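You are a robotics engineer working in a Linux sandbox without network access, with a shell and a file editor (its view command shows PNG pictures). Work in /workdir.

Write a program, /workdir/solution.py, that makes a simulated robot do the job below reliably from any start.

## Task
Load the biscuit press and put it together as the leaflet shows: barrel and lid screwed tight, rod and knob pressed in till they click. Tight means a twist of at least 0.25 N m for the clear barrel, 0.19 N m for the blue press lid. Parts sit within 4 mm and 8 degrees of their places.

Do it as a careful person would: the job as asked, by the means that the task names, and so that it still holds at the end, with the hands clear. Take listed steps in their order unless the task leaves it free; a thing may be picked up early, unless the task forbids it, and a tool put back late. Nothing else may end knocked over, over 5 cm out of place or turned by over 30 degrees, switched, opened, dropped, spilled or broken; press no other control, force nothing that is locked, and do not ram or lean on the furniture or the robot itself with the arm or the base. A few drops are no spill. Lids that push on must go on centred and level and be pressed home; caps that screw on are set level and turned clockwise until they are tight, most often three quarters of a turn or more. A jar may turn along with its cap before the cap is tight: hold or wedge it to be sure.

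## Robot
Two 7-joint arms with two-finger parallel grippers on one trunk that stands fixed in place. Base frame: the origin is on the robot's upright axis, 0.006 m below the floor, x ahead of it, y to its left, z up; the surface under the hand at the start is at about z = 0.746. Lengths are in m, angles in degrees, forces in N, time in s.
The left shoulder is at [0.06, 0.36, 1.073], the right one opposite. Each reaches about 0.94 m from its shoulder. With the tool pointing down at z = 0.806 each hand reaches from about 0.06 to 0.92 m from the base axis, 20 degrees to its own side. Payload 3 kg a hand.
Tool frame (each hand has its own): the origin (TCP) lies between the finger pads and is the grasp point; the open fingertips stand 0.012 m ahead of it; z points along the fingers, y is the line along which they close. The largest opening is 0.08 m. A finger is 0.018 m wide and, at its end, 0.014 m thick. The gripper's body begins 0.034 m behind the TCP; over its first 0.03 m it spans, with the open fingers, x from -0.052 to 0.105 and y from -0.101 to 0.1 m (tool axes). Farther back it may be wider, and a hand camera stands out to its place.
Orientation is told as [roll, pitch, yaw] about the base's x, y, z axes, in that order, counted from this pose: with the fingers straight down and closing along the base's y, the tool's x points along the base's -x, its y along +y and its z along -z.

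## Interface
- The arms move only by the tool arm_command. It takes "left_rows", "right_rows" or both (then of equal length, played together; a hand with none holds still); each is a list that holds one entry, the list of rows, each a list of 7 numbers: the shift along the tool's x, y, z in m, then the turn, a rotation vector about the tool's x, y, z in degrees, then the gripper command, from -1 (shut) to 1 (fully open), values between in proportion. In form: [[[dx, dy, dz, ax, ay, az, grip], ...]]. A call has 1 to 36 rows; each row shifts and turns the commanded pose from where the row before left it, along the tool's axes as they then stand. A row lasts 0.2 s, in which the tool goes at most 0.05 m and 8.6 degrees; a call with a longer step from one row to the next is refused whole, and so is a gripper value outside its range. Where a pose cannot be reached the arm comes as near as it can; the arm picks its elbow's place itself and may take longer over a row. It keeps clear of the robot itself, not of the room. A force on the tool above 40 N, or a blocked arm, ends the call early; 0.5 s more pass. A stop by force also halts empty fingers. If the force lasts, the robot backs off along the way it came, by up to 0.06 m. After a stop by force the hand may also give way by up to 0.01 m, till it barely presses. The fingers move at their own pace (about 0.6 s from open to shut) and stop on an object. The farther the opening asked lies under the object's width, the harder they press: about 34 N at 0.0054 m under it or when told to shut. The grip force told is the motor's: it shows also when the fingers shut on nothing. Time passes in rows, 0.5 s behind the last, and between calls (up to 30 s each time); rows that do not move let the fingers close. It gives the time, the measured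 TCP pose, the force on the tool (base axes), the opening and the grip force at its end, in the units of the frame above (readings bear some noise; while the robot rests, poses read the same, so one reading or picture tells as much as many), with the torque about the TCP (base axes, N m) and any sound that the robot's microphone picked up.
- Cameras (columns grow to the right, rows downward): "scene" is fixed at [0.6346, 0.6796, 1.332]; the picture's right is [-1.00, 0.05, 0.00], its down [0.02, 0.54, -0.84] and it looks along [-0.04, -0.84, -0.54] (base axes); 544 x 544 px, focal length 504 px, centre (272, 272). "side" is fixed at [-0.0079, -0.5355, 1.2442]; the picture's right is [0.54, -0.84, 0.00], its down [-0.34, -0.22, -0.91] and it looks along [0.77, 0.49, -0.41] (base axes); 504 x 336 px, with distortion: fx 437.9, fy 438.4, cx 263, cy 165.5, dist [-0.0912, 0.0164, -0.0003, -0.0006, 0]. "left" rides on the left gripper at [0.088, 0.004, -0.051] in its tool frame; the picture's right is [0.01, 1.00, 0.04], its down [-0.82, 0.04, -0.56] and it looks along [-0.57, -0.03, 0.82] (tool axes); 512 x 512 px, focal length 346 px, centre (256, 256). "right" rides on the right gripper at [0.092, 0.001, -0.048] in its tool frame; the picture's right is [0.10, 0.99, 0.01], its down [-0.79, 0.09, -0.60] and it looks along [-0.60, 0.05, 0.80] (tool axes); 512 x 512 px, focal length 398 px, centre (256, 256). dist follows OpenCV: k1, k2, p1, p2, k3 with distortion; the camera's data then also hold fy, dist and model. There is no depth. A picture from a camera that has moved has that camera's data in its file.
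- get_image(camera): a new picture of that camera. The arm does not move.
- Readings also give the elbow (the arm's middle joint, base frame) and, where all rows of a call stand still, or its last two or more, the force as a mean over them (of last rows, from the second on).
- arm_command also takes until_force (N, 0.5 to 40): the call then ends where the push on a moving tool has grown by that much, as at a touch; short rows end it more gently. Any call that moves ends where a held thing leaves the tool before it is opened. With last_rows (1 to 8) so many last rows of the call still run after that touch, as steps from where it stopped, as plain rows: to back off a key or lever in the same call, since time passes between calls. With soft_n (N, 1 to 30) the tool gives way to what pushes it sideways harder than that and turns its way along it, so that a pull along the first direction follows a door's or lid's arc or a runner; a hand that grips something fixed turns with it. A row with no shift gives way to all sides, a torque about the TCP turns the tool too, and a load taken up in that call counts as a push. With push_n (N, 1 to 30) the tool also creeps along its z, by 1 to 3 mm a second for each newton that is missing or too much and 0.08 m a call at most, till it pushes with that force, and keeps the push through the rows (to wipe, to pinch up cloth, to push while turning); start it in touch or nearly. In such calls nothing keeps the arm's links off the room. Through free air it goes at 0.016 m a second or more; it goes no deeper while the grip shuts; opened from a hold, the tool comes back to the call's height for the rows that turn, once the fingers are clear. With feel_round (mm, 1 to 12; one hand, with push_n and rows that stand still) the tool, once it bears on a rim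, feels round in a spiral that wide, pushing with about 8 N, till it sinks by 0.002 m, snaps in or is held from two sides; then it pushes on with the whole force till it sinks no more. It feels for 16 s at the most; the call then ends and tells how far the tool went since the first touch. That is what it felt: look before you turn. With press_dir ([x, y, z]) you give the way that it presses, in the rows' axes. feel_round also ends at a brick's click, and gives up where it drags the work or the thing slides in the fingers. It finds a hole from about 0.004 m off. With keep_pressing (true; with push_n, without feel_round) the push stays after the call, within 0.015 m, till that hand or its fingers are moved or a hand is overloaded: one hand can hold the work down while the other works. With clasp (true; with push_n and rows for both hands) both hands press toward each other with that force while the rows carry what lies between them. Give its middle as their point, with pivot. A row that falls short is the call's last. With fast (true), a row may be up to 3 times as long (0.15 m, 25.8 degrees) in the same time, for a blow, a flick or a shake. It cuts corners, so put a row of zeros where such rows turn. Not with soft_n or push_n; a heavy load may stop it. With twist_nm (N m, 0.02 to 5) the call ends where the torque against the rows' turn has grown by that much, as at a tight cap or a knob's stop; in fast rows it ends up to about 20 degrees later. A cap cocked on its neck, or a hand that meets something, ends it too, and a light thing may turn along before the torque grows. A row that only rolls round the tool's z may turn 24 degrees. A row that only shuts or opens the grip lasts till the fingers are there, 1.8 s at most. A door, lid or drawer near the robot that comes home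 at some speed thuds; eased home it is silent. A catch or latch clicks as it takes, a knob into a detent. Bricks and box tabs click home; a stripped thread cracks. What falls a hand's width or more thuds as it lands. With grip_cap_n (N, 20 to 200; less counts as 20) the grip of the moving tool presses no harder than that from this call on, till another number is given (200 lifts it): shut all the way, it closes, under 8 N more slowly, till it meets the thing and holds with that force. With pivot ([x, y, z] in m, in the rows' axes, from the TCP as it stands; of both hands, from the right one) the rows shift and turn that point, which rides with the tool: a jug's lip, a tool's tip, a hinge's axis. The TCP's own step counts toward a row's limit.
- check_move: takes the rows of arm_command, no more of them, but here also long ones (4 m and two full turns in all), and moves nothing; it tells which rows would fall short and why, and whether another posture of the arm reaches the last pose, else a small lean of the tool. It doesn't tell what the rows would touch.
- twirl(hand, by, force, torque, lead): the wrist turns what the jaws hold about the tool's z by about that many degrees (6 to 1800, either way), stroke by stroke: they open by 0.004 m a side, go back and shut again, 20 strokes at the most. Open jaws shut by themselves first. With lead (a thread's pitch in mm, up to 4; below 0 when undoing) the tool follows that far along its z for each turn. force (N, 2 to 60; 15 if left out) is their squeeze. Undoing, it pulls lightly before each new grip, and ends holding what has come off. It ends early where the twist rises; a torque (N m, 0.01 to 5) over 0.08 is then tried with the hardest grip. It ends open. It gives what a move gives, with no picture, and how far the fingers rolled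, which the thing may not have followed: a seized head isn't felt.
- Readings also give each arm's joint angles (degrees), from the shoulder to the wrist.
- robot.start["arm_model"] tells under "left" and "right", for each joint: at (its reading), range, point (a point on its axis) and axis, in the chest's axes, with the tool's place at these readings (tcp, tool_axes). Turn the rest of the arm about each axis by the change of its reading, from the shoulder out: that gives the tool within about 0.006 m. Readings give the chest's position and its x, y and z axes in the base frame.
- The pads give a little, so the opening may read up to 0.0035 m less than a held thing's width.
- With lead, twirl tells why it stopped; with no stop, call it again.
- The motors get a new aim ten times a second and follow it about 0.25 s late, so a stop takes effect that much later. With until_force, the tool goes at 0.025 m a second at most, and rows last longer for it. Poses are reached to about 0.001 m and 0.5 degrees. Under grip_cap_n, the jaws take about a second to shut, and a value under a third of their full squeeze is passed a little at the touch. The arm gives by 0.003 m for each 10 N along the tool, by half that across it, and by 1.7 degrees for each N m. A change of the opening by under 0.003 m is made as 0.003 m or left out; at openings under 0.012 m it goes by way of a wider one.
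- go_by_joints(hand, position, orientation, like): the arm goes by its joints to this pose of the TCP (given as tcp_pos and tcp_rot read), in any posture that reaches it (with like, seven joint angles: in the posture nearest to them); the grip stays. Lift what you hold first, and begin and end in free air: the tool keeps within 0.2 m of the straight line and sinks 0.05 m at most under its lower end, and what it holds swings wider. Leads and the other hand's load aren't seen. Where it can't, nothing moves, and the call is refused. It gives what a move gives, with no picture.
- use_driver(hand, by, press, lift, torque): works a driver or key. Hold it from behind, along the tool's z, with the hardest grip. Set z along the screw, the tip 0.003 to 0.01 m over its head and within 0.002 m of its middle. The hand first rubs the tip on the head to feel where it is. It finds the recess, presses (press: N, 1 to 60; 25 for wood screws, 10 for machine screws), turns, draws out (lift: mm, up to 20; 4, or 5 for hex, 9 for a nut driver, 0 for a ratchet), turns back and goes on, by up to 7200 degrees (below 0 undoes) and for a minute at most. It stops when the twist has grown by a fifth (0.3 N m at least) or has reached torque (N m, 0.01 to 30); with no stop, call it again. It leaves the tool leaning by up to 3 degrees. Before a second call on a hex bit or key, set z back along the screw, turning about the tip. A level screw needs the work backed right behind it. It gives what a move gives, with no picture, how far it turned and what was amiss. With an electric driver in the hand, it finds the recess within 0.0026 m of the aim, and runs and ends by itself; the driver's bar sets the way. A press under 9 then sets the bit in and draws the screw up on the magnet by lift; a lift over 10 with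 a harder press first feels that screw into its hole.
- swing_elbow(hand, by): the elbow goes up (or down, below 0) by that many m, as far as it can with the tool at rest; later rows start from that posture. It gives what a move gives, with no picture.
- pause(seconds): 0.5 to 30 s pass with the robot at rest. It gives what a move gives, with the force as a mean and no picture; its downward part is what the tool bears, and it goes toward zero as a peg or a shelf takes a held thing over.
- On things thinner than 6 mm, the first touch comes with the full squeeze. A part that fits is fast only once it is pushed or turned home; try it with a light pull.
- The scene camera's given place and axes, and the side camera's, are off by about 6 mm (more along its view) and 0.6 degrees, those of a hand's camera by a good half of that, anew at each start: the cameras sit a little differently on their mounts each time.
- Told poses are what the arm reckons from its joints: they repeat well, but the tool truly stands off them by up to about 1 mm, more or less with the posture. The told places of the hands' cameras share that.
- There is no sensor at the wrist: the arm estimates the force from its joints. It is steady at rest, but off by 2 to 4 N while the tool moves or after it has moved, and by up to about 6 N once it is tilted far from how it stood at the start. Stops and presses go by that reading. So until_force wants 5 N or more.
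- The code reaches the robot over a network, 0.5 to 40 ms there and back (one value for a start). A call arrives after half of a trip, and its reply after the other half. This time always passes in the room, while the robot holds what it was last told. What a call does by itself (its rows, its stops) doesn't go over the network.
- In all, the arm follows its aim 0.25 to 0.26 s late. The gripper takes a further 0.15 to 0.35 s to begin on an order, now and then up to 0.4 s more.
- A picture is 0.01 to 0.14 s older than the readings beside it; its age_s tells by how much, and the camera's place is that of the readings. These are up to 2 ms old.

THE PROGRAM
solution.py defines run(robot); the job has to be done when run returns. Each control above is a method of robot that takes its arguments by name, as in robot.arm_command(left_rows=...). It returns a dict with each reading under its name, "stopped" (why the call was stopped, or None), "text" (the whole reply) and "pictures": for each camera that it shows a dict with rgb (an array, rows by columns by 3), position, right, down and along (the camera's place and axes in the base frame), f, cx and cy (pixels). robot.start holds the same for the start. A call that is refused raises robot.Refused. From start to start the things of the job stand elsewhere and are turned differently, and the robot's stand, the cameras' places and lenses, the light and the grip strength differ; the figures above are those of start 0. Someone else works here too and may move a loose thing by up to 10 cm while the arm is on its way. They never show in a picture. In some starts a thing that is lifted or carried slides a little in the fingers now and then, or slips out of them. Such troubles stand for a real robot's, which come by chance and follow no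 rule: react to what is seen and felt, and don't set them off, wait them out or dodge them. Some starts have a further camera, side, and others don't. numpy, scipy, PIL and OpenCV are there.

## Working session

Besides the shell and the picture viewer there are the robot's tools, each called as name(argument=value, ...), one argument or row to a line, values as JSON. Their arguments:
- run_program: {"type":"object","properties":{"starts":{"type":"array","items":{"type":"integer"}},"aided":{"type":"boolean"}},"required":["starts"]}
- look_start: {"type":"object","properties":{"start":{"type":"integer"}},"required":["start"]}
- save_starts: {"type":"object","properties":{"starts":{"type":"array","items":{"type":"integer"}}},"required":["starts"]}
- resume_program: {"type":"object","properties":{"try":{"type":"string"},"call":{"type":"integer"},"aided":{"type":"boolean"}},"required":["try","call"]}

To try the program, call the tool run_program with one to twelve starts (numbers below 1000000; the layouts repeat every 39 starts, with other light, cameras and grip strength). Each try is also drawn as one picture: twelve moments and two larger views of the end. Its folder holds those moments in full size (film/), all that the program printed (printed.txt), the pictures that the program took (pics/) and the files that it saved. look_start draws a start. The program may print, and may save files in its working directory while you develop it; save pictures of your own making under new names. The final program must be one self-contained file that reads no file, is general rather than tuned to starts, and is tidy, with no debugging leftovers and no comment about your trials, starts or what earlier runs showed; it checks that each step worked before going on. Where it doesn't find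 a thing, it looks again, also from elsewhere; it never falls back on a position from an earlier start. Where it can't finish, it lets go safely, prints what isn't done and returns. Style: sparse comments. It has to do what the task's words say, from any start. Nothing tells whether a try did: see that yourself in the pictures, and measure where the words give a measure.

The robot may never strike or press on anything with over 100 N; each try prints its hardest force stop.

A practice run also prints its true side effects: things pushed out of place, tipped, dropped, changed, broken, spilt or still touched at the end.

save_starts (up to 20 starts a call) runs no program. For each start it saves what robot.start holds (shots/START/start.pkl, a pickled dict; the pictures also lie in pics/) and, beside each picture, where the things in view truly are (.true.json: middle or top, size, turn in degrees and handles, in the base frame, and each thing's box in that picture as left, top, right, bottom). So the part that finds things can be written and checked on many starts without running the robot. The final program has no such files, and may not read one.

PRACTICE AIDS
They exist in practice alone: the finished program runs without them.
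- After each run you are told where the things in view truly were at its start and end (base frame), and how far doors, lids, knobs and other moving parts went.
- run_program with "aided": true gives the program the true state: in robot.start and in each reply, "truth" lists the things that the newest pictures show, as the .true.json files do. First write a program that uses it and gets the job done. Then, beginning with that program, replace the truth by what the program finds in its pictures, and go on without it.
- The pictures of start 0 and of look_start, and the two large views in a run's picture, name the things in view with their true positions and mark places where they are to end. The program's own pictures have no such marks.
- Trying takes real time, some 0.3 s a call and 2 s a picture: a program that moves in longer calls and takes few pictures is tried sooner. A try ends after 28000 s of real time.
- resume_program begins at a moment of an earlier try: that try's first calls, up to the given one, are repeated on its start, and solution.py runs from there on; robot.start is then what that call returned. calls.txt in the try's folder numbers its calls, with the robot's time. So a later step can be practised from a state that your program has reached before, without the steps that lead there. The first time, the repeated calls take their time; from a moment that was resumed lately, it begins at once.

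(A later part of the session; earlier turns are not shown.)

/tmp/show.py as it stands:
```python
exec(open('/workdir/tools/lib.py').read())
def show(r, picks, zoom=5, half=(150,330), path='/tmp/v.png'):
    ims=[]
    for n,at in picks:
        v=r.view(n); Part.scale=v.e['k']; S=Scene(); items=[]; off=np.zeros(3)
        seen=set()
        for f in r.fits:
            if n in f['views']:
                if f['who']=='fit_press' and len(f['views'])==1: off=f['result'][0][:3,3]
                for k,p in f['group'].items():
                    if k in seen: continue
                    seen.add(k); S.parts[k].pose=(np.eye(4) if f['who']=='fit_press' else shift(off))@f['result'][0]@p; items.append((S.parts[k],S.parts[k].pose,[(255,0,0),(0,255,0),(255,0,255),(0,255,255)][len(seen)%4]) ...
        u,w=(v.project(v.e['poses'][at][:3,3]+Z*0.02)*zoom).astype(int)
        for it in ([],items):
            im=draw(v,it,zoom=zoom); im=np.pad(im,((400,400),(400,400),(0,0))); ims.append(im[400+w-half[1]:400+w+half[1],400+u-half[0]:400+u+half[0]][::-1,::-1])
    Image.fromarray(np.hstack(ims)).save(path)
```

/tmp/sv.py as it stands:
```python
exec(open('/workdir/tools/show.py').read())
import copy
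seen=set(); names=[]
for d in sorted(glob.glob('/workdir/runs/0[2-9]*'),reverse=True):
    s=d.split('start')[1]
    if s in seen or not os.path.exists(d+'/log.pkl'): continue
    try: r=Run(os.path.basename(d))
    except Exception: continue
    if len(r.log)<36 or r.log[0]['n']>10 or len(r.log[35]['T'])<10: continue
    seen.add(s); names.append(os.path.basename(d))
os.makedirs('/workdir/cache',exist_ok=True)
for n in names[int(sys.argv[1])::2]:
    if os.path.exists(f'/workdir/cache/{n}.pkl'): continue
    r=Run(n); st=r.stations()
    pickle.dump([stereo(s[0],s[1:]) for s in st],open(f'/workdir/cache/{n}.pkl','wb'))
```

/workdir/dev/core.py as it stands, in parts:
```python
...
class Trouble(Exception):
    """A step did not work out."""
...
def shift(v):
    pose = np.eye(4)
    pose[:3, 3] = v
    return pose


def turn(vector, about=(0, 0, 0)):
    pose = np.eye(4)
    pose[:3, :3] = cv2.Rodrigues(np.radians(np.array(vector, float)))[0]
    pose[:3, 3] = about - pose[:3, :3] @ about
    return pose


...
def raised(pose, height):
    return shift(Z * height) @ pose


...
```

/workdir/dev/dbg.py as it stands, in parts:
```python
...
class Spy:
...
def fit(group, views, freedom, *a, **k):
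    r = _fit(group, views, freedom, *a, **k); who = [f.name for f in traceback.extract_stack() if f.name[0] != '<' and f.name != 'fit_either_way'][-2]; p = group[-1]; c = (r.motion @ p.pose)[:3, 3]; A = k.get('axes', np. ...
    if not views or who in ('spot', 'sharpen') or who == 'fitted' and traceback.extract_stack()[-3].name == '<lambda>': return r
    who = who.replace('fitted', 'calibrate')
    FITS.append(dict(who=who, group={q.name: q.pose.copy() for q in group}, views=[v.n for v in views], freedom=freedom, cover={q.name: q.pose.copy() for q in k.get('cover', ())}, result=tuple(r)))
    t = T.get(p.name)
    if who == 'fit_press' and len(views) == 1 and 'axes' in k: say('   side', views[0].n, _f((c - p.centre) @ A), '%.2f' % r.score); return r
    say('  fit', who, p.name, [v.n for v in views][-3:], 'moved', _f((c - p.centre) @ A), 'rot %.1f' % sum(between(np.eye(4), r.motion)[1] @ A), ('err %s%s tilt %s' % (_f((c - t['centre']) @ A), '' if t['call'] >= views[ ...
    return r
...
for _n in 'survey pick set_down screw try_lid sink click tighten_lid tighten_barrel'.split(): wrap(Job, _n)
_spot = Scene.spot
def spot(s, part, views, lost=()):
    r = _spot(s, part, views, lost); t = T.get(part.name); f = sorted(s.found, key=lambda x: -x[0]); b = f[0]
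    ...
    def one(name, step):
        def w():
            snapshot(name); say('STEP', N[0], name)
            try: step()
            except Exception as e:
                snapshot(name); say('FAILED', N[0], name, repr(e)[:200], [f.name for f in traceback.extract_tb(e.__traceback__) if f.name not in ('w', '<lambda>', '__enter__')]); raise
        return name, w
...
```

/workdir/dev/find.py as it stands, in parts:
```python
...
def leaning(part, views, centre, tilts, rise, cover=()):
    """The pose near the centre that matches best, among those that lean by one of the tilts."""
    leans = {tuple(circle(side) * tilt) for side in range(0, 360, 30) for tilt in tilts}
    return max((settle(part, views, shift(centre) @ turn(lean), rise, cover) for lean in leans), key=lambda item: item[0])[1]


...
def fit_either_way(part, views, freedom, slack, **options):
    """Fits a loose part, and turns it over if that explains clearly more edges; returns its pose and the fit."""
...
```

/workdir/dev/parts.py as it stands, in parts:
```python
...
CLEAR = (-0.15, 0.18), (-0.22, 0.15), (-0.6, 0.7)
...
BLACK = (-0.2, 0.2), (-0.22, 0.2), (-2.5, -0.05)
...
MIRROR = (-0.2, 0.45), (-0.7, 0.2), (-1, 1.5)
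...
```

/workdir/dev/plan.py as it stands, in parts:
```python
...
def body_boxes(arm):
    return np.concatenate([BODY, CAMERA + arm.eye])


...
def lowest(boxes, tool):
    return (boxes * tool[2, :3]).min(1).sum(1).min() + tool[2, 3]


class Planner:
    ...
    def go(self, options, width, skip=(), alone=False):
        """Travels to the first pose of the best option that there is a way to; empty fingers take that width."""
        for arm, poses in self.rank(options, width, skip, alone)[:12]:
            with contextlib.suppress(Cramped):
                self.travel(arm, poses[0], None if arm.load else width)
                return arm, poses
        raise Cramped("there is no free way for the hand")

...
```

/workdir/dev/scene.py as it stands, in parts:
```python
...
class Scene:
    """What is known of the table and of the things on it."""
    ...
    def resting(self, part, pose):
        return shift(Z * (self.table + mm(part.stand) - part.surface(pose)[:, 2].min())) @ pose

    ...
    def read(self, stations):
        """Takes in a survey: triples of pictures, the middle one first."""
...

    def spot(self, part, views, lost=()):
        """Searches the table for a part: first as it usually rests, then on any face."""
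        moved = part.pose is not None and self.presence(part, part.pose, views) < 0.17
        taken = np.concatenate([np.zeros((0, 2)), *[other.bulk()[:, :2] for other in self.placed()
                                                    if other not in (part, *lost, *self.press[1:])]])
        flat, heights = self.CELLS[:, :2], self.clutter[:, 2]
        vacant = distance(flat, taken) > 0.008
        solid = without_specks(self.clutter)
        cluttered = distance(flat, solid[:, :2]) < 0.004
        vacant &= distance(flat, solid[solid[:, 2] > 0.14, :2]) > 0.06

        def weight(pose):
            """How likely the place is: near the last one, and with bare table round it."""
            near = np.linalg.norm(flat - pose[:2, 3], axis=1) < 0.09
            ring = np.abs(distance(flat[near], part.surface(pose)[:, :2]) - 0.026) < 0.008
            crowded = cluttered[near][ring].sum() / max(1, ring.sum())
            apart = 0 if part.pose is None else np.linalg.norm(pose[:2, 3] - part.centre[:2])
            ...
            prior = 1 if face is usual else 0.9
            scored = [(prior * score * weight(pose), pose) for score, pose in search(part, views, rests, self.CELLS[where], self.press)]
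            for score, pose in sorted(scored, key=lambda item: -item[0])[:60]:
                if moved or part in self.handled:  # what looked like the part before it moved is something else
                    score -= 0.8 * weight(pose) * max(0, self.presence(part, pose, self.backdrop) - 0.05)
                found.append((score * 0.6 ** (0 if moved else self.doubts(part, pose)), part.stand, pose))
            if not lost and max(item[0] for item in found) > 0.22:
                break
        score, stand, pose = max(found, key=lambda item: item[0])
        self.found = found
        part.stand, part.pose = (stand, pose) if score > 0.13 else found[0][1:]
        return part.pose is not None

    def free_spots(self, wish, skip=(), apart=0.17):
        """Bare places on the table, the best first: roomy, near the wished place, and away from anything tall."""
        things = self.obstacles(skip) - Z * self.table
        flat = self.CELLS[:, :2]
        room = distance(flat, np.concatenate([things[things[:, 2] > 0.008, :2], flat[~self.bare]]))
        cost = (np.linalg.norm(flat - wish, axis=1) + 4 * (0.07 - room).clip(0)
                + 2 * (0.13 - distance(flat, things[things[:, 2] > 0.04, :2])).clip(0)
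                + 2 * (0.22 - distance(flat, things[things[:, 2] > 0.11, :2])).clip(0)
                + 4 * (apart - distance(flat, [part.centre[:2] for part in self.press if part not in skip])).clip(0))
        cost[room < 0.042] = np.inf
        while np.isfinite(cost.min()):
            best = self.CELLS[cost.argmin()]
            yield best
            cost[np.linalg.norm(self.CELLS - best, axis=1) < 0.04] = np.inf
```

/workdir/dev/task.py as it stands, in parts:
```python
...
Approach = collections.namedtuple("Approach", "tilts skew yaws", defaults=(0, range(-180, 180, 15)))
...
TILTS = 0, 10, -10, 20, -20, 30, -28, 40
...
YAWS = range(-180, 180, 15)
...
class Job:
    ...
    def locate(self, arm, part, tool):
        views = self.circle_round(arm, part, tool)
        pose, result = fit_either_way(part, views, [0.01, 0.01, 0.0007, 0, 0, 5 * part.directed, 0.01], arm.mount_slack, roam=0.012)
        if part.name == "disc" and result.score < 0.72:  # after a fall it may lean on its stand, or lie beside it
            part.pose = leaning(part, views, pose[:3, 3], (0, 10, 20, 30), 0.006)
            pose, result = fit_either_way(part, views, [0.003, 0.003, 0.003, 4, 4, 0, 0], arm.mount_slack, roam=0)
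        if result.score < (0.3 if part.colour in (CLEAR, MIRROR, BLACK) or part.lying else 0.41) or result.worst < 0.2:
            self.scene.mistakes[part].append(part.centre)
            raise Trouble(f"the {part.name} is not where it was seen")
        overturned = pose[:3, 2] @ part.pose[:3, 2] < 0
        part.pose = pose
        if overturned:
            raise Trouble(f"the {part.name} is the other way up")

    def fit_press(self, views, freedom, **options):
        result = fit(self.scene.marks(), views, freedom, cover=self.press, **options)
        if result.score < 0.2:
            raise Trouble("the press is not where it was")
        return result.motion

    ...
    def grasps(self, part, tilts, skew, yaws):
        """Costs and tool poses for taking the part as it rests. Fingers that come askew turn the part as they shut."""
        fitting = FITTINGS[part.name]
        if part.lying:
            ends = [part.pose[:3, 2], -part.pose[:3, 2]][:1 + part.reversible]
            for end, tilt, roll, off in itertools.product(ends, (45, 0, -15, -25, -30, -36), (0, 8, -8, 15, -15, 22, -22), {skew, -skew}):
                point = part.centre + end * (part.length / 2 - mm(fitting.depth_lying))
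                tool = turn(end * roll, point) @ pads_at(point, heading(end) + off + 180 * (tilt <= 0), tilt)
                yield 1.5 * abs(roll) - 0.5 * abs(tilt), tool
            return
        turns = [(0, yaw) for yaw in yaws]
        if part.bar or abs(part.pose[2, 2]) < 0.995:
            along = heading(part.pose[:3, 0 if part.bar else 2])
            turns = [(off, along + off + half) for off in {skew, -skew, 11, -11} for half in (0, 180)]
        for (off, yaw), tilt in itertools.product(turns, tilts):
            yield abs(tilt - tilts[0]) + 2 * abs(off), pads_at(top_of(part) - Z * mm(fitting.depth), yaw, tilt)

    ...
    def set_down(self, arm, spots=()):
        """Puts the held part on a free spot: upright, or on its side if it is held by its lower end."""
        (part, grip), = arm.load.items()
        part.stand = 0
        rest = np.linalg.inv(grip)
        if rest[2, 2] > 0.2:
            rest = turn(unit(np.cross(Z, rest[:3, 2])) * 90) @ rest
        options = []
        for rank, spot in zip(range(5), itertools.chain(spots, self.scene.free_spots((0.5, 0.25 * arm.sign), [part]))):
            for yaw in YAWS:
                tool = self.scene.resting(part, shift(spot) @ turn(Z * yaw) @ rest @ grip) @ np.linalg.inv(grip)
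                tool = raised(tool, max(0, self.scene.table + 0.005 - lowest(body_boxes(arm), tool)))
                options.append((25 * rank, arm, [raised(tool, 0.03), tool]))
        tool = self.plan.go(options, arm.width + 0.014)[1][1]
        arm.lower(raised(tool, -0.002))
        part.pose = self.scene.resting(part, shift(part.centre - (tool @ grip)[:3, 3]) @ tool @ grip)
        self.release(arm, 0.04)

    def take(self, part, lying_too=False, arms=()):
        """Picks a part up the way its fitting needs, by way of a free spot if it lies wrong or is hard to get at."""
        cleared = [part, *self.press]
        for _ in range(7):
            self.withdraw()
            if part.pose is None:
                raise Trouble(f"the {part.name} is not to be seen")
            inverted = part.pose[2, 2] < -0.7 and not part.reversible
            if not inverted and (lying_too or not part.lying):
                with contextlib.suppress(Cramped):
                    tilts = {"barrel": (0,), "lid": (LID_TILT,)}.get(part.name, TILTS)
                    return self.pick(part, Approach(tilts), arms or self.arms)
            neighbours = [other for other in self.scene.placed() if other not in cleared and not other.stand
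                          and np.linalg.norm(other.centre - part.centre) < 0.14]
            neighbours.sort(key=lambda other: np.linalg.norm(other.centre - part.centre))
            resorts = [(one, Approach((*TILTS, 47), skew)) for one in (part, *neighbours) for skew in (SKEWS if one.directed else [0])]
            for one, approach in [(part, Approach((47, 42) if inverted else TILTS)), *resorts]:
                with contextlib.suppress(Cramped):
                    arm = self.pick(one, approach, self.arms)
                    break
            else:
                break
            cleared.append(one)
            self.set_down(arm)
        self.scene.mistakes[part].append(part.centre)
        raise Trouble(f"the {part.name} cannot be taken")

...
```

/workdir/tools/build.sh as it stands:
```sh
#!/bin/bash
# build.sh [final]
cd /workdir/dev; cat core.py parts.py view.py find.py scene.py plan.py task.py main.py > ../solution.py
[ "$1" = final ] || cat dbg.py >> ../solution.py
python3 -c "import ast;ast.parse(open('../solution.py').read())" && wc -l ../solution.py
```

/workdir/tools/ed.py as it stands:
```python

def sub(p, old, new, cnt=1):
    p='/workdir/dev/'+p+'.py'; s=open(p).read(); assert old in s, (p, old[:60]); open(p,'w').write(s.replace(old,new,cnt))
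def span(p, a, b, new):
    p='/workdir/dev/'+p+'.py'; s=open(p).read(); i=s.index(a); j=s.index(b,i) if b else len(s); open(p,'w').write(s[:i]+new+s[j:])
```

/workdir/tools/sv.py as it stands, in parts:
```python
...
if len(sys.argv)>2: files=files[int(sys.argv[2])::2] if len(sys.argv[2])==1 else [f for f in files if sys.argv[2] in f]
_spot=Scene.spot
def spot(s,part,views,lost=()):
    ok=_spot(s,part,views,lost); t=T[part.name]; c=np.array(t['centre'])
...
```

View /tmp/o.png

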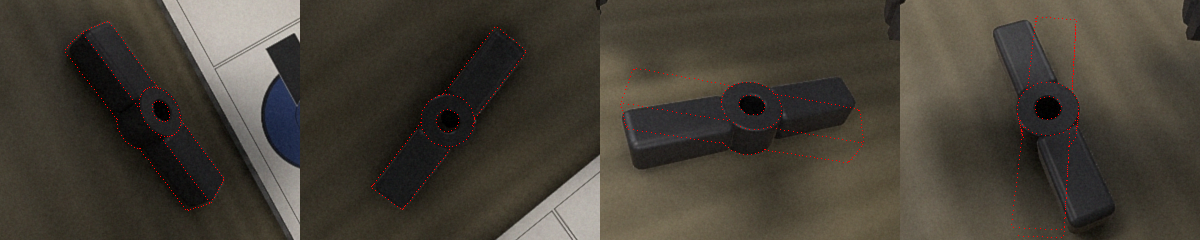

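```bash
cd /workdir && cat > /tmp/e.py <<'E'
exec(open('/workdir/tools/ed.py').read())
span('task','''        pose, result = fit_either_way(part, views, [0.01, 0.01, 0.0007''','''    def fit_press(''','''        expected, found = part.pose, []
        for yaw in range(-48, 49, 8) if part.bar else [0]:
            part.pose = turn(Z * yaw, expected[:3, 3]) @ expected
            found.append(fit_either_way(part, views, [0.01, 0.01, 0.0007, 0, 0, 5 * part.directed, 0.01], arm.mount_slack, roam=0.012))
        pose, result = max(found, key=lambda item: item[1].score)
        if part.name == "disc" and result.score < 0.72:  # after a fall it may lean on its stand, or lie beside it
            part.pose = leaning(part, views, pose[:3, 3], (0, 10, 20, 30), 0.006)
            pose, result = fit_either_way(part, views, [0.003, 0.003, 0.003, 4, 4, 0, 0], arm.mount_slack, roam=0)
        if result.score < (0.3 if part.colour in (CLEAR, MIRROR, BLACK) or part.lying else 0.41) or result.worst < 0.2:
            part.pose = expected
            self.scene.mistakes[part].append(part.centre)
            raise Trouble(f"the {part.name} is not where it was seen")
        part.pose = pose
        if pose[:3, 2] @ expected[:3, 2] < 0:
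            raise Trouble(f"the {part.name} is the other way up")

''')
span('task','''        rest = np.linalg.inv(grip)
''','''        tool = self.plan.go(options, arm.width + 0.014)[1][1]''','''        upright = np.linalg.inv(grip)
        options = []
        for rank, spot in zip(range(5), itertools.chain(spots, self.scene.free_spots((0.5, 0.25 * arm.sign), [part]))):
            for yaw, tip in itertools.product(YAWS, (90, -90, 180) if upright[2, 2] > 0.2 else [0]):
                tool = self.scene.resting(part, shift(spot) @ turn(Z * yaw) @ turn(upright[:3, 1] * tip)) @ upright
                drop = max(0, self.scene.table + 0.005 - lowest(body_boxes(arm), tool))
                options.append((25 * rank + abs(tip) + 3000 * drop, arm, [raised(tool, drop + 0.03), raised(tool, drop)]))
''')
sub('task','Approach((47, 42) if inverted else TILTS)','Approach((-32, -27, 47, 42) if inverted else TILTS)')
sub('task','"""Puts the held part on a free spot: upright, or on its side if it is held by its lower end."""','"""Puts the held part on a free spot: upright, or if it is held by its lower end, on its side or on its head."""')
sub('dbg',"""    who = who.replace('fitted', 'calibrate')""","""    who = who.replace('fitted', 'calibrate')
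    if who == 'locate' and p.bar and r.score < 0.35: return r""")
E
python3 /tmp/e.py; bash tools/build.sh; echo "063_start180 528 only 1" > resume.txt
```

```text
2102 ../solution.py
```

resume_program(
  try="063_start180",
  call=528,
  aided=true,
)

```text
start 180: the program ran to its end; ended at 1078 s after 267 calls; force stops 0; side effects: none; picture: runs/069_start180/film.png
truly, at the start (base frame, m): press foot middle [0.762, -0.024, 0.747], turned 112.0 degrees; star disc middle [0.606, 0.274, 0.769], turned -45.0 degrees; chilled dough log middle [0.66, -0.113, 0.777], turned -125.0 degrees; white piston middle [0.68, -0.243, 0.749], turned -172.0 degrees; red dosing collar middle [0.497, 0.153, 0.744], turned 60.0 degrees; black cross handle middle [0.573, 0.069, 0.743], turned 78.0 degrees; clear barrel middle [0.746, 0.086, 0.76], turned 61.0 degrees; piston rod middle [0.637, 0.2, 0.787], turned -89.0 degrees; blue press lid middle [0.76, 0.19, 0.748], turned 10.0 degrees; blue end knob middle [0.451, -0.076, 0.744], turned 117.0 degrees; red lollipop middle [0.731, 0.371, 0.773], turned -92.0 degrees; parts holder middle [0.62, 0.239, 0.751], turned -67.0 degrees; biscuit fence middle [0.675, 0.392, 0.758], turned -92.0 degrees; biscuit chimney middle [0.572, 0.435, 0.753], turned -67.0 degrees; biscuit tree middle [0.734, 0.44, 0.774], turned -92.0 degrees; biscuit rack middle [0.705, 0.439, 0.743], turned -92.0 degrees
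truly, at the end (base frame, m): press foot middle [0.478, -0.002, 0.747], turned 87.0 degrees; star disc middle [0.479, -0.002, 0.749], turned -115.0 degrees; chilled dough log middle [0.66, -0.113, 0.777], turned -125.0 degrees; white piston middle [0.68, -0.243, 0.749], turned -172.0 degrees; red dosing collar middle [0.497, 0.153, 0.744], turned 60.0 degrees; black cross handle middle [0.573, 0.069, 0.743], turned 78.0 degrees; clear barrel middle [0.478, -0.002, 0.803], turned -103.0 degrees; piston rod middle [0.637, 0.2, 0.787], turned -89.0 degrees; blue press lid middle [0.432, 0.337, 0.748], turned -128.0 degrees; blue end knob middle [0.451, -0.076, 0.744], turned 117.0 degrees; biscuit chimney middle [0.572, 0.435, 0.753], turned -67.0 degrees; biscuit fence middle [0.674, 0.392, 0.758], turned -92.0 degrees; biscuit fence middle [0.678, 0.488, 0.758], turned -92.0 degrees; red lollipop middle [0.731, 0.371, 0.773], turned -92.0 degrees; parts holder middle [0.62, 0.239, 0.751], turned -67.0 degrees
```

```bash
cd /workdir && grep -E "locate lid|set_down|grip/jaws|lower/trim" runs/069_start180/trace.txt | cut -c1-130 | sed 's/Tz.* w /w /' | head -22; rm -f resume.txt
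```

```text
  . 537 grip/jaws l 1 622 [431.7 87.3 829.8] [0 0 -0] F [-2 0 -0] w 49.3 41.1  
 > set_down 538 left 
  . 540 lower/trim l 17 629 [432.9 87.5 829.7] [-0 0 -0] F [-1 0 1] w 49.3 40.9 !! {'stopped': 'stopped in row 17 (l
  fit locate lid [555, 558] moved [0.6 -0.2 0.2] rot 0.0  grow -0.4% score 0.48 0.48
  fit locate lid [555, 558] moved [0.7 0.6 -0.0] rot 0.0  grow -0.2% score 0.75 0.76
  . 561 grip/jaws l 1 660 [412.7 237.8 755.6] [0 -27 -135] F [1 1 2] w 59.5 41.1  
 > set_down 562 left
  . 564 lower/trim l 17 672 [444.1 329.8 765.5] [0 63 -60] F [-0 0 1] w 59.5 40.8 !! {'stopped': 'stopped in row 17 
  fit locate lid [571, 574] moved [-2.0 -0.2 0.0] rot -0.5  grow 0.1% score 0.79 0.82
  . 577 grip/jaws l 1 692 [435.0 341.7 767.7] [0 45 119] F [-2 -1 0] w 59.4 40.3  
 > set_down 578 left
  . 581 lower/trim l 16 706 [442.7 337.4 775.5] [0 -45 -150] F [-1 0 2] w 59.4 41.3  
  fit locate lid [587, 590] moved [-4.4 3.1 0.6] rot 0.0  grow 0.9% score 0.31 0.27
  fit locate lid [587, 590] moved [-9.6 1.3 -0.2] rot 0.0  grow -0.2% score 0.80 0.78
  . 593 grip/jaws l 1 725 [433.6 337.5 755.6] [0 43 -0] F [-0 -1 1] w 60.2 40.6  
  . 618 grip/jaws r 1 768 [432.9 83.3 810.1] [0 83 -90] F [0 -3 1] w 48.8 40.9  
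  . 620 lower/trim l 9 771 [439.7 89.3 862.0] [-0 43 68] F [0 1 3] w 60.2 41.1 !! {'stopped': 'stopped in r
  . 625 lower/trim l 11 777 [434.2 89.7 851.4] [-0 43 68] F [-1 0 2] w 60.2 40.8 !! {'stopped': 'stopped in 
 > set_down 631 left 
  . 633 lower/trim l 17 793 [433.1 339.1 755.6] [0 43 60] F [0 1 2] w 60.2 41.0 !! {'stopped': 'stopped in row 17 (l
  . 648 grip/jaws l 1 818 [434.0 88.4 830.1] [-0 -32 -135] F [-2 1 2] w 50.9 41.4  
 > set_down 649 left
```

```bash
cd /workdir && cat > /tmp/e.py <<'E'
exec(open('/workdir/tools/ed.py').read())
sub('task','yield 1.5 * abs(roll) - 0.5 * abs(tilt), tool','yield 1.5 * abs(roll) - 0.5 * abs(tilt) + 20 * (tilt > 0 and part.one_sided), tool')
sub('scene','''    def spot(self, part, views, lost=()):
        """Searches the table for a part: first as it usually rests, then on any face."""
''','''    def spot(self, part, views, lost=()):
        """Gives the part its likeliest place, or none; returns whether there is one."""
        nowhere = 0.13, part.stand, None
        _, part.stand, part.pose = max(nowhere, *self.candidates(part, views, lost), key=lambda item: item[0])
        return part.pose is not None

    def candidates(self, part, views, lost):
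        """Scores, heights of the stand and poses from a search for the part: first as it usually rests, then on any face."""
''')
span('scene','''        score, stand, pose = max(found, key''','''    def free_spots''','''        return found

''')
sub('dbg','''_spot = Scene.spot
''','''_cand = Scene.candidates
def candidates(s, *a): s.found = _cand(s, *a); return s.found
Scene.candidates = candidates
_spot = Scene.spot
''')
s=open('/workdir/tools/sv.py').read().replace("_spot=Scene.spot\n","_cand=Scene.candidates\ndef candidates(s,*a): s.found=_cand(s,*a); return s.found\nScene.candidates=candidates\n_spot=Scene.spot\n"); open('/workdir/tools/sv.py','w').write(s)
E
python3 /tmp/e.py; bash tools/build.sh; timeout 500 python3 -W ignore tools/sv.py foot start154 2>&1 | tail -3
```

```text
2108 ../solution.py
047_start154 foot 0.67/0.18  looks 0.35
```

run_program(
  starts=[184,190,191,192,193,194,195,196,197,198],
  aided=true,
)

```text
start 184: the program ran to its end; ended at 1467 s after 951 calls; force stops 1, the hardest at 40 N; side effects: none; picture: runs/070_start184/film.png
truly, at the start (base frame, m): press foot middle [0.586, 0.015, 0.744], turned 34.0 degrees; star disc middle [0.711, 0.2, 0.763], turned -99.0 degrees; chilled dough log middle [0.777, 0.008, 0.77], turned -80.0 degrees; white piston middle [0.72, -0.253, 0.746], turned -54.0 degrees; red dosing collar middle [0.799, 0.169, 0.741], turned 40.0 degrees; black cross handle middle [0.606, -0.251, 0.74], turned 9.0 degrees; clear barrel middle [0.716, 0.013, 0.755], turned -100.0 degrees; piston rod middle [0.702, 0.132, 0.779], turned 165.0 degrees; blue press lid middle [0.793, -0.078, 0.745], turned 150.0 degrees; blue end knob middle [0.693, -0.097, 0.741], turned 80.0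 degrees; red lollipop middle [0.654, 0.286, 0.77], turned -138.0 degrees; biscuit fence middle [0.631, 0.34, 0.756], turned -138.0 degrees; biscuit chimney middle [0.567, 0.419, 0.752], turned -94.0 degrees; biscuit tree middle [0.704, 0.331, 0.771], turned -138.0 degrees; biscuit rack middle [0.684, 0.35, 0.741], turned -138.0 degrees; parts holder middle [0.704, 0.169, 0.747], turned -93.0 degrees
truly, at the end (base frame, m): press foot middle [0.478, -0.006, 0.744], turned 37.0 degrees; star disc middle [0.477, -0.006, 0.745], turned -113.0 degrees; chilled dough log middle [0.477, -0.005, 0.784], turned -157.0 degrees; white piston middle [0.478, -0.006, 0.834], turned 32.0 degrees; red dosing collar middle [0.478, -0.005, 0.862], turned -2.0 degrees; black cross handle middle [0.478, -0.006, 0.9], turned -4.0 degrees; clear barrel middle [0.478, -0.006, 0.793], turned -54.0 degrees; piston rod middle [0.478, -0.006, 0.874], turned 96.0 degrees; blue press lid middle [0.478, -0.006, 0.842], turned -173.0 degrees; blue end knob middle [0.478, -0.006, 0.917], turned 163.0 degrees; biscuit chimney middle [0.567, 0.419, 0.752], turned -94.0 degrees; biscuit fence middle [0.631, 0.34, 0.756], turned -138.0 degrees; red lollipop middle [0.654, 0.286, 0.77], turned -138.0 degrees; biscuit fence middle [0.699, 0.402, 0.756], turned -138.0 degrees; biscuit tree middle [0.704, 0.331, 0.771], turned -138.0 degrees; biscuit rack middle [0.684, 0.35, 0.741], turned -138.0 degrees

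start 190: the program ran to its end; ended at 1549 s after 970 calls; force stops 0; side effects: none; picture: runs/070_start190/film.png
truly, at the start (base frame, m): press foot middle [0.611, -0.209, 0.749], turned 106.0 degrees; star disc middle [0.671, 0.002, 0.768], turned 60.0 degrees; chilled dough log middle [0.741, 0.109, 0.775], turned -92.0 degrees; white piston middle [0.657, -0.334, 0.75], turned -142.0 degrees; red dosing collar middle [0.793, -0.179, 0.746], turned 16.0 degrees; black cross handle middle [0.889, -0.377, 0.745], turned 113.0 degrees; clear barrel middle [0.806, -0.105, 0.76], turned -169.0 degrees; piston rod middle [0.634, -0.05, 0.784], turned 176.0 degrees; blue press lid middle [0.699, -0.193, 0.749], turned -59.0 degrees; blue end knob middle [0.8, -0.023, 0.746], turned 45.0 degrees; red lollipop middle [0.747, 0.252, 0.775], turned -120.0 degrees; parts holder middle [0.655, -0.019, 0.752], turned -124.0 degrees; biscuit fence middle [0.707, 0.297, 0.761], turned -120.0 degrees; biscuit tree middle [0.781, 0.311, 0.776], turned -120.0 degrees; biscuit chimney middle [0.622, 0.349, 0.757], turned -36.0 degrees; biscuit rack middle [0.756, 0.324, 0.746], turned -120.0 degrees
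truly, at the end (base frame, m): press foot middle [0.48, 0.001, 0.749], turned 27.0 degrees; star disc middle [0.48, 0.001, 0.75], turned -108.0 degrees; chilled dough log middle [0.479, 0.002, 0.789], turned 178.0 degrees; white piston middle [0.479, 0.001, 0.839], turned -84.0 degrees; red dosing collar middle [0.48, 0.001, 0.868], turned 93.0 degrees; black cross handle middle [0.48, 0.001, 0.906], turned 168.0 degrees; clear barrel middle [0.48, 0.001, 0.798], turned 54.0 degrees; piston rod middle [0.479, 0.001, 0.88], turned -127.0 degrees; blue press lid middle [0.48, 0.001, 0.847], turned -15.0 degrees; blue end knob middle [0.48, 0.001, 0.923], turned 91.0 degrees; biscuit chimney middle [0.622, 0.349, 0.757], turned -36.0 degrees

start 191: the program ran to its end; ended at 2110 s after 1531 calls; force stops 0; side effects: none; picture: runs/070_start191/film.png
truly, at the start (base frame, m): press foot middle [0.75, 0.184, 0.757], turned -60.0 degrees; star disc middle [0.621, 0.268, 0.776], turned -121.0 degrees; chilled dough log middle [0.803, 0.355, 0.784], turned -158.0 degrees; white piston middle [0.815, -0.222, 0.758], turned -57.0 degrees; red dosing collar middle [0.806, -0.142, 0.753], turned 89.0 degrees; black cross handle middle [0.691, 0.117, 0.752], turned 40.0 degrees; clear barrel middle [0.652, -0.09, 0.768], turned -74.0 degrees; piston rod middle [0.616, 0.198, 0.794], turned -18.0 degrees; blue press lid middle [0.659, -0.2, 0.757], turned 21.0 degrees; blue end knob middle [0.531, 0.062, 0.754], turned -151.0 degrees; parts holder middle [0.621, 0.237, 0.76], turned -97.0 degrees; biscuit fence middle [0.672, 0.395, 0.769], turned -100.0 degrees; red lollipop middle [0.726, 0.365, 0.783], turned -100.0 degrees; biscuit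 chimney middle [0.576, 0.504, 0.762], turned -70.0 degrees; biscuit tree middle [0.739, 0.434, 0.784], turned -100.0 degrees; biscuit rack middle [0.709, 0.437, 0.753], turned -100.0 degrees
truly, at the end (base frame, m): press foot middle [0.481, -0.009, 0.757], turned -52.0 degrees; star disc middle [0.482, -0.01, 0.758], turned 125.0 degrees; chilled dough log middle [0.481, -0.008, 0.799], turned 135.0 degrees; white piston middle [0.481, -0.009, 0.852], turned 11.0 degrees; red dosing collar middle [0.481, -0.009, 0.883], turned 164.0 degrees; black cross handle middle [0.481, -0.009, 0.924], turned -11.0 degrees; clear barrel middle [0.481, -0.009, 0.809], turned -57.0 degrees; piston rod middle [0.481, -0.009, 0.896], turned -95.0 degrees; blue press lid middle [0.481, -0.009, 0.861], turned -117.0 degrees; blue end knob middle [0.481, -0.009, 0.942], turned -76.0 degrees; biscuit chimney middle [0.576, 0.504, 0.762], turned -70.0 degrees; biscuit fence middle [0.672, 0.395, 0.769], turned -100.0 degrees; biscuit fence middle [0.689, 0.491, 0.769], turned -100.0 degrees; red lollipop middle [0.726, 0.365, 0.783], turned -100.0 degrees; parts holder middle [0.621, 0.237, 0.76], turned -97.0 degrees; biscuit tree middle [0.739, 0.434, 0.784], turned -100.0 degrees
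Could not stand the foot: the foot is not where it was seen
Could not load the dough: the dough slipped out of the fingers
Could not load the dough: the dough slipped out of the fingers
Could not click in the rod: the rod did not click

start 192: the program ran to its end; ended at 1455 s after 908 calls; force stops 1, the hardest at 73 N; side effects: none; picture: runs/070_start192/film.png
truly, at the start (base frame, m): press foot middle [0.71, 0.015, 0.75], turned 62.0 degrees; star disc middle [0.579, 0.214, 0.769], turned -91.0 degrees; chilled dough log middle [0.494, 0.241, 0.776], turned -38.0 degrees; white piston middle [0.665, -0.06, 0.751], turned -157.0 degrees; red dosing collar middle [0.446, 0.041, 0.746], turned -61.0 degrees; black cross handle middle [0.545, 0.005, 0.745], turned -145.0 degrees; clear barrel middle [0.757, 0.179, 0.761], turned 148.0 degrees; piston rod middle [0.555, 0.145, 0.786], turned 162.0 degrees; blue press lid middle [0.726, -0.151, 0.75], turned 17.0 degrees; blue end knob middle [0.479, 0.015, 0.747], turned 130.0 degrees; parts holder middle [0.567, 0.182, 0.752], turned -107.0 degrees; red lollipop middle [0.77, 0.327, 0.776], turned -91.0 degrees; biscuit fence middle [0.712, 0.347, 0.762], turned -91.0 degrees; biscuit chimney middle [0.554, 0.465, 0.756], turned -106.0 degrees; biscuit tree middle [0.771, 0.396, 0.777], turned -91.0 degrees; biscuit fence middle [0.714, 0.444, 0.762], turned -91.0 degrees
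truly, at the end (base frame, m): press foot middle [0.453, -0.065, 0.75], turned 30.0 degrees; star disc middle [0.454, -0.065, 0.75], turned 134.0 degrees; chilled dough log middle [0.453, -0.064, 0.79], turned -101.0 degrees; white piston middle [0.454, -0.065, 0.842], turned -86.0 degrees; red dosing collar middle [0.454, -0.065, 0.872], turned -76.0 degrees; black cross handle middle [0.454, -0.065, 0.912], turned -180.0 degrees; clear barrel middle [0.453, -0.065, 0.8], turned 9.0 degrees; piston rod middle [0.454, -0.065, 0.885], turned 87.0 degrees; blue press lid middle [0.453, -0.065, 0.851], turned -57.0 degrees; blue end knob middle [0.454, -0.065, 0.929], turned -123.0 degrees; biscuit chimney middle [0.554, 0.465, 0.756], turned -106.0 degrees; biscuit fence middle [0.714, 0.444, 0.762], turned -91.0 degrees; parts holder middle [0.567, 0.182, 0.752], turned -107.0 degrees; biscuit fence middle [0.712, 0.347, 0.762], turned -91.0 degrees

start 193: the program ran to its end; ended at 3414 s after 2369 calls; force stops 0; side effects: none; picture: runs/070_start193/film.png
truly, at the start (base frame, m): press foot middle [0.608, -0.391, 0.751], turned -20.0 degrees; star disc middle [0.595, -0.051, 0.771], turned -88.0 degrees; chilled dough log middle [0.669, -0.253, 0.779], turned -105.0 degrees; white piston middle [0.534, -0.482, 0.752], turned 149.0 degrees; red dosing collar middle [0.629, -0.289, 0.747], turned 55.0 degrees; black cross handle middle [0.774, -0.281, 0.746], turned -8.0 degrees; clear barrel middle [0.783, -0.013, 0.762], turned 111.0 degrees; piston rod middle [0.597, -0.123, 0.789], turned 163.0 degrees; blue press lid middle [0.816, -0.187, 0.751], turned -59.0 degrees; blue end knob middle [0.59, -0.257, 0.748], turned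 -134.0 degrees; red lollipop middle [0.742, 0.099, 0.778], turned -144.0 degrees; parts holder middle [0.594, -0.082, 0.754], turned -86.0 degrees; biscuit fence middle [0.723, 0.158, 0.763], turned -144.0 degrees; biscuit tree middle [0.799, 0.141, 0.779], turned -144.0 degrees; biscuit rack middle [0.78, 0.163, 0.747], turned -144.0 degrees; biscuit fence middle [0.802, 0.216, 0.763], turned -144.0 degrees
truly, at the end (base frame, m): press foot middle [0.481, 0.0, 0.751], turned -31.0 degrees; star disc middle [0.481, 0.0, 0.752], turned 20.0 degrees; chilled dough log middle [0.481, -0.001, 0.794], turned -42.0 degrees; white piston middle [0.481, -0.001, 0.848], turned -127.0 degrees; red dosing collar middle [0.629, -0.289, 0.747], turned 55.0 degrees; black cross handle middle [0.774, -0.281, 0.746], turned -8.0 degrees; clear barrel middle [0.481, 0.0, 0.804], turned 24.0 degrees; piston rod middle [0.481, -0.001, 0.892], turned -113.0 degrees; blue press lid middle [0.481, -0.001, 0.857], turned 110.0 degrees; blue end knob middle [0.59, -0.257, 0.748], turned -134.0 degrees
Could not screw in the barrel: something is in the fingers' way
Could not screw on the lid: the lid does not get tight
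Could not screw on the lid: the lid does not get tight
Could not screw on the lid: the lid does not get tight
Could not screw on the lid: the lid does not get tight
Could not screw on the lid: the lid does not get tight
Could not screw on the lid: the lid does not get tight
Not done: screw on the lid, slip on the collar, slip on the handle, click on the knob

start 194: the program ran to its end; ended at 1649 s after 1129 calls; force stops 0; side effects: none; picture: runs/070_start194/film.png
truly, at the start (base frame, m): press foot middle [0.681, 0.237, 0.751], turned 81.0 degrees; star disc middle [0.634, 0.413, 0.769], turned 65.0 degrees; chilled dough log middle [0.729, 0.428, 0.776], turned 61.0 degrees; white piston middle [0.679, 0.124, 0.752], turned 148.0 degrees; red dosing collar middle [0.625, -0.08, 0.748], turned 141.0 degrees; black cross handle middle [0.807, 0.035, 0.747], turned -8.0 degrees; clear barrel middle [0.798, 0.259, 0.761], turned -113.0 degrees; piston rod middle [0.629, 0.346, 0.786], turned 173.0 degrees; blue press lid middle [0.675, 0.022, 0.751], turned 80.0 degrees; blue end knob middle [0.739, -0.063, 0.748], turned -19.0 degrees; parts holder middle [0.63, 0.383, 0.754], turned -91.0 degrees; biscuit chimney middle [0.63, 0.536, 0.757], turned -103.0 degrees; biscuit fence middle [0.736, 0.545, 0.763], turned -83.0 degrees; red lollipop middle [0.795, 0.534, 0.777], turned -83.0 degrees; biscuit fence middle [0.724, 0.64, 0.763], turned -83.0 degrees; biscuit rack middle [0.758, 0.596, 0.748], turned -83.0 degrees
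truly, at the end (base frame, m): press foot middle [0.481, 0.088, 0.751], turned -3.0 degrees; star disc middle [0.48, 0.087, 0.752], turned -134.0 degrees; chilled dough log middle [0.48, 0.088, 0.79], turned -23.0 degrees; white piston middle [0.48, 0.088, 0.84], turned 63.0 degrees; red dosing collar middle [0.48, 0.088, 0.869], turned -144.0 degrees; black cross handle middle [0.48, 0.088, 0.907], turned -1.0 degrees; clear barrel middle [0.481, 0.088, 0.8], turned 31.0 degrees; piston rod middle [0.48, 0.088, 0.881], turned 17.0 degrees; blue press lid middle [0.481, 0.088, 0.849], turned -10.0 degrees; blue end knob middle [0.48, 0.088, 0.924], turned 56.0 degrees; parts holder middle [0.63, 0.383, 0.754], turned -91.0 degrees; biscuit chimney middle [0.63, 0.536, 0.757], turned -103.0 degrees
Could not stand the foot: the foot slipped out of the fingers
Could not screw on the lid: the lid is not where it was seen

start 195: the program ran to its end; ended at 2083 s after 1657 calls; force stops 0; side effects: pr collar on the floor; picture: runs/070_start195/film.png
truly, at the start (base frame, m): press foot middle [0.837, -0.073, 0.759], turned 126.0 degrees; star disc middle [0.672, 0.126, 0.78], turned -92.0 degrees; chilled dough log middle [0.625, 0.199, 0.788], turned 14.0 degrees; white piston middle [0.602, -0.104, 0.761], turned -39.0 degrees; red dosing collar middle [0.576, -0.241, 0.756], turned 161.0 degrees; black cross handle middle [0.694, -0.328, 0.755], turned 127.0 degrees; clear barrel middle [0.809, 0.103, 0.771], turned -104.0 degrees; piston rod middle [0.67, 0.048, 0.798], turned 32.0 degrees; blue press lid middle [0.715, -0.112, 0.76], turned -169.0 degrees; blue end knob middle [0.785, 0.021, 0.756], turned -138.0 degrees;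 parts holder middle [0.669, 0.089, 0.762], turned -89.0 degrees; biscuit chimney middle [0.725, 0.382, 0.765], turned -118.0 degrees; biscuit fence middle [0.84, 0.236, 0.77], turned -88.0 degrees; biscuit fence middle [0.837, 0.332, 0.77], turned -88.0 degrees; red lollipop middle [0.899, 0.219, 0.785], turned -88.0 degrees; biscuit rack middle [0.868, 0.285, 0.755], turned -88.0 degrees
truly, at the end (base frame, m): press foot middle [0.479, 0.001, 0.759], turned -139.0 degrees; star disc middle [0.479, 0.001, 0.76], turned -93.0 degrees; chilled dough log middle [0.48, 0.002, 0.803], turned -20.0 degrees; white piston middle [0.479, 0.001, 0.858], turned 35.0 degrees; red dosing collar middle [-0.698, 0.007, 0.019], turned 96.0 degrees; black cross handle middle [0.694, -0.328, 0.755], turned 127.0 degrees; clear barrel middle [0.479, 0.001, 0.813], turned 142.0 degrees; piston rod middle [0.479, 0.001, 0.903], turned -41.0 degrees; blue press lid middle [0.479, 0.001, 0.868], turned 170.0 degrees; blue end knob middle [0.785, 0.021, 0.756], turned -138.0 degrees; biscuit chimney middle [0.725, 0.382, 0.765], turned -118.0 degrees
Could not stand the foot: the foot slipped out of the fingers
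Could not slip on the collar: the collar slipped out of the fingers
Could not slip on the collar: the collar is not where it was seen
Could not slip on the collar: the collar slipped out of the fingers
Could not slip on the collar: the collar is not where it was seen
Could not slip on the collar: the collar slipped out of the fingers
Could not slip on the collar: the collar is not to be seen
Not done: slip on the collar, slip on the handle, click on the knob

start 196: the program ran to its end; ended at 1529 s after 960 calls; force stops 0; side effects: none; picture: runs/070_start196/film.png
truly, at the start (base frame, m): press foot middle [0.855, -0.236, 0.76], turned -73.0 degrees; star disc middle [0.687, 0.157, 0.781], turned 72.0 degrees; chilled dough log middle [0.844, 0.167, 0.789], turned -127.0 degrees; white piston middle [0.82, 0.043, 0.761], turned 68.0 degrees; red dosing collar middle [0.718, -0.143, 0.756], turned -142.0 degrees; black cross handle middle [0.836, -0.069, 0.755], turned -65.0 degrees; clear barrel middle [0.583, -0.084, 0.772], turned 178.0 degrees; piston rod middle [0.641, 0.096, 0.799], turned 121.0 degrees; blue press lid middle [0.631, -0.238, 0.76], turned 27.0 degrees; blue end knob middle [0.739, -0.39, 0.757], turned -56.0 degrees
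truly, at the end (base frame, m): press foot middle [0.462, 0.046, 0.76], turned -117.0 degrees; star disc middle [0.462, 0.047, 0.761], turned -62.0 degrees; chilled dough log middle [0.461, 0.046, 0.805], turned 169.0 degrees; white piston middle [0.461, 0.046, 0.862], turned -12.0 degrees; red dosing collar middle [0.461, 0.045, 0.894], turned -67.0 degrees; black cross handle middle [0.462, 0.046, 0.938], turned -180.0 degrees; clear barrel middle [0.462, 0.046, 0.815], turned 70.0 degrees; piston rod middle [0.461, 0.046, 0.908], turned 44.0 degrees; blue press lid middle [0.462, 0.046, 0.871], turned -84.0 degrees; blue end knob middle [0.461, 0.046, 0.957], turned 19.0 degrees; biscuit chimney middle [0.695, 0.373, 0.766], turned -96.0 degrees

start 197: the program ran to its end; ended at 1864 s after 1389 calls; force stops 0; side effects: none; picture: runs/070_start197/film.png
truly, at the start (base frame, m): press foot middle [0.746, -0.151, 0.75], turned -111.0 degrees; star disc middle [0.6, 0.161, 0.77], turned -140.0 degrees; chilled dough log middle [0.607, -0.114, 0.777], turned -112.0 degrees; white piston middle [0.509, -0.228, 0.752], turned -111.0 degrees; red dosing collar middle [0.832, -0.24, 0.747], turned -167.0 degrees; black cross handle middle [0.868, -0.137, 0.746], turned 78.0 degrees; clear barrel middle [0.657, 0.021, 0.761], turned -112.0 degrees; piston rod middle [0.57, 0.098, 0.786], turned -56.0 degrees; blue press lid middle [0.528, -0.008, 0.751], turned -149.0 degrees; blue end knob middle [0.56, -0.067, 0.748], turned 18.0 degrees; parts holder middle [0.588, 0.132, 0.753], turned -117.0 degrees; red lollipop middle [0.804, 0.243, 0.777], turned -123.0 degrees; biscuit fence middle [0.766, 0.291, 0.763], turned -123.0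 degrees; biscuit chimney middle [0.666, 0.409, 0.756], turned -99.0 degrees; biscuit tree middle [0.842, 0.302, 0.778], turned -123.0 degrees; biscuit rack middle [0.817, 0.316, 0.747], turned -123.0 degrees
truly, at the end (base frame, m): press foot middle [0.432, 0.006, 0.75], turned 158.0 degrees; star disc middle [0.432, 0.006, 0.751], turned 30.0 degrees; chilled dough log middle [0.432, 0.005, 0.791], turned -38.0 degrees; white piston middle [0.432, 0.006, 0.843], turned -37.0 degrees; red dosing collar middle [0.433, 0.006, 0.872], turned -78.0 degrees; black cross handle middle [0.869, -0.137, 0.746], turned 79.0 degrees; clear barrel middle [0.432, 0.006, 0.801], turned -77.0 degrees; piston rod middle [0.432, 0.006, 0.885], turned -133.0 degrees; blue press lid middle [0.432, 0.006, 0.851], turned 83.0 degrees; blue end knob middle [0.56, -0.067, 0.748], turned 18.0 degrees; biscuit chimney middle [0.666, 0.409, 0.756], turned -99.0 degrees
Could not slip on the handle: the handle cannot be taken
Could not slip on the handle: the handle cannot be taken
Could not slip on the handle: something is in the fingers' way
Could not slip on the handle: the handle cannot be taken
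Could not slip on the handle: the handle cannot be taken
Could not slip on the handle: the handle is not where it was seen
Not done: slip on the handle, click on the knob

start 198: the program ran to its end; ended at 1738 s after 1141 calls; force stops 0; side effects: none; picture: runs/070_start198/film.png
truly, at the start (base frame, m): press foot middle [0.622, -0.217, 0.745], turned 121.0 degrees; star disc middle [0.575, 0.117, 0.765], turned -75.0 degrees; chilled dough log middle [0.73, 0.012, 0.773], turned 56.0 degrees; white piston middle [0.614, -0.074, 0.746], turned 52.0 degrees; red dosing collar middle [0.835, -0.232, 0.741], turned 62.0 degrees; black cross handle middle [0.835, 0.128, 0.74], turned 117.0 degrees; clear barrel middle [0.72, 0.244, 0.756], turned 30.0 degrees; piston rod middle [0.565, 0.05, 0.783], turned -146.0 degrees; blue press lid middle [0.816, 0.008, 0.745], turned 155.0 degrees; blue end knob middle [0.807, -0.333, 0.742], turned -18.0 degrees; parts holder middle [0.571, 0.09, 0.748], turned -99.0 degrees; biscuit chimney middle [0.774, 0.456, 0.75], turned -56.0 degrees; biscuit fence middle [0.887, 0.316, 0.755], turned -77.0 degrees; biscuit fence middle [0.867, 0.407, 0.755], turned -77.0 degrees
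truly, at the end (base frame, m): press foot middle [0.449, -0.032, 0.745], turned 122.0 degrees; star disc middle [0.449, -0.032, 0.746], turned 164.0 degrees; chilled dough log middle [0.45, -0.032, 0.788], turned -19.0 degrees; white piston middle [0.449, -0.032, 0.843], turned 141.0 degrees; red dosing collar middle [0.449, -0.032, 0.875], turned 151.0 degrees; black cross handle middle [0.449, -0.033, 0.917], turned 180.0 degrees; clear barrel middle [0.449, -0.032, 0.798], turned -67.0 degrees; piston rod middle [0.449, -0.032, 0.888], turned 139.0 degrees; blue press lid middle [0.449, -0.032, 0.852], turned 150.0 degrees; blue end knob middle [0.449, -0.032, 0.935], turned 57.0 degrees
Could not screw in the barrel: the lid slipped out of the fingers
```

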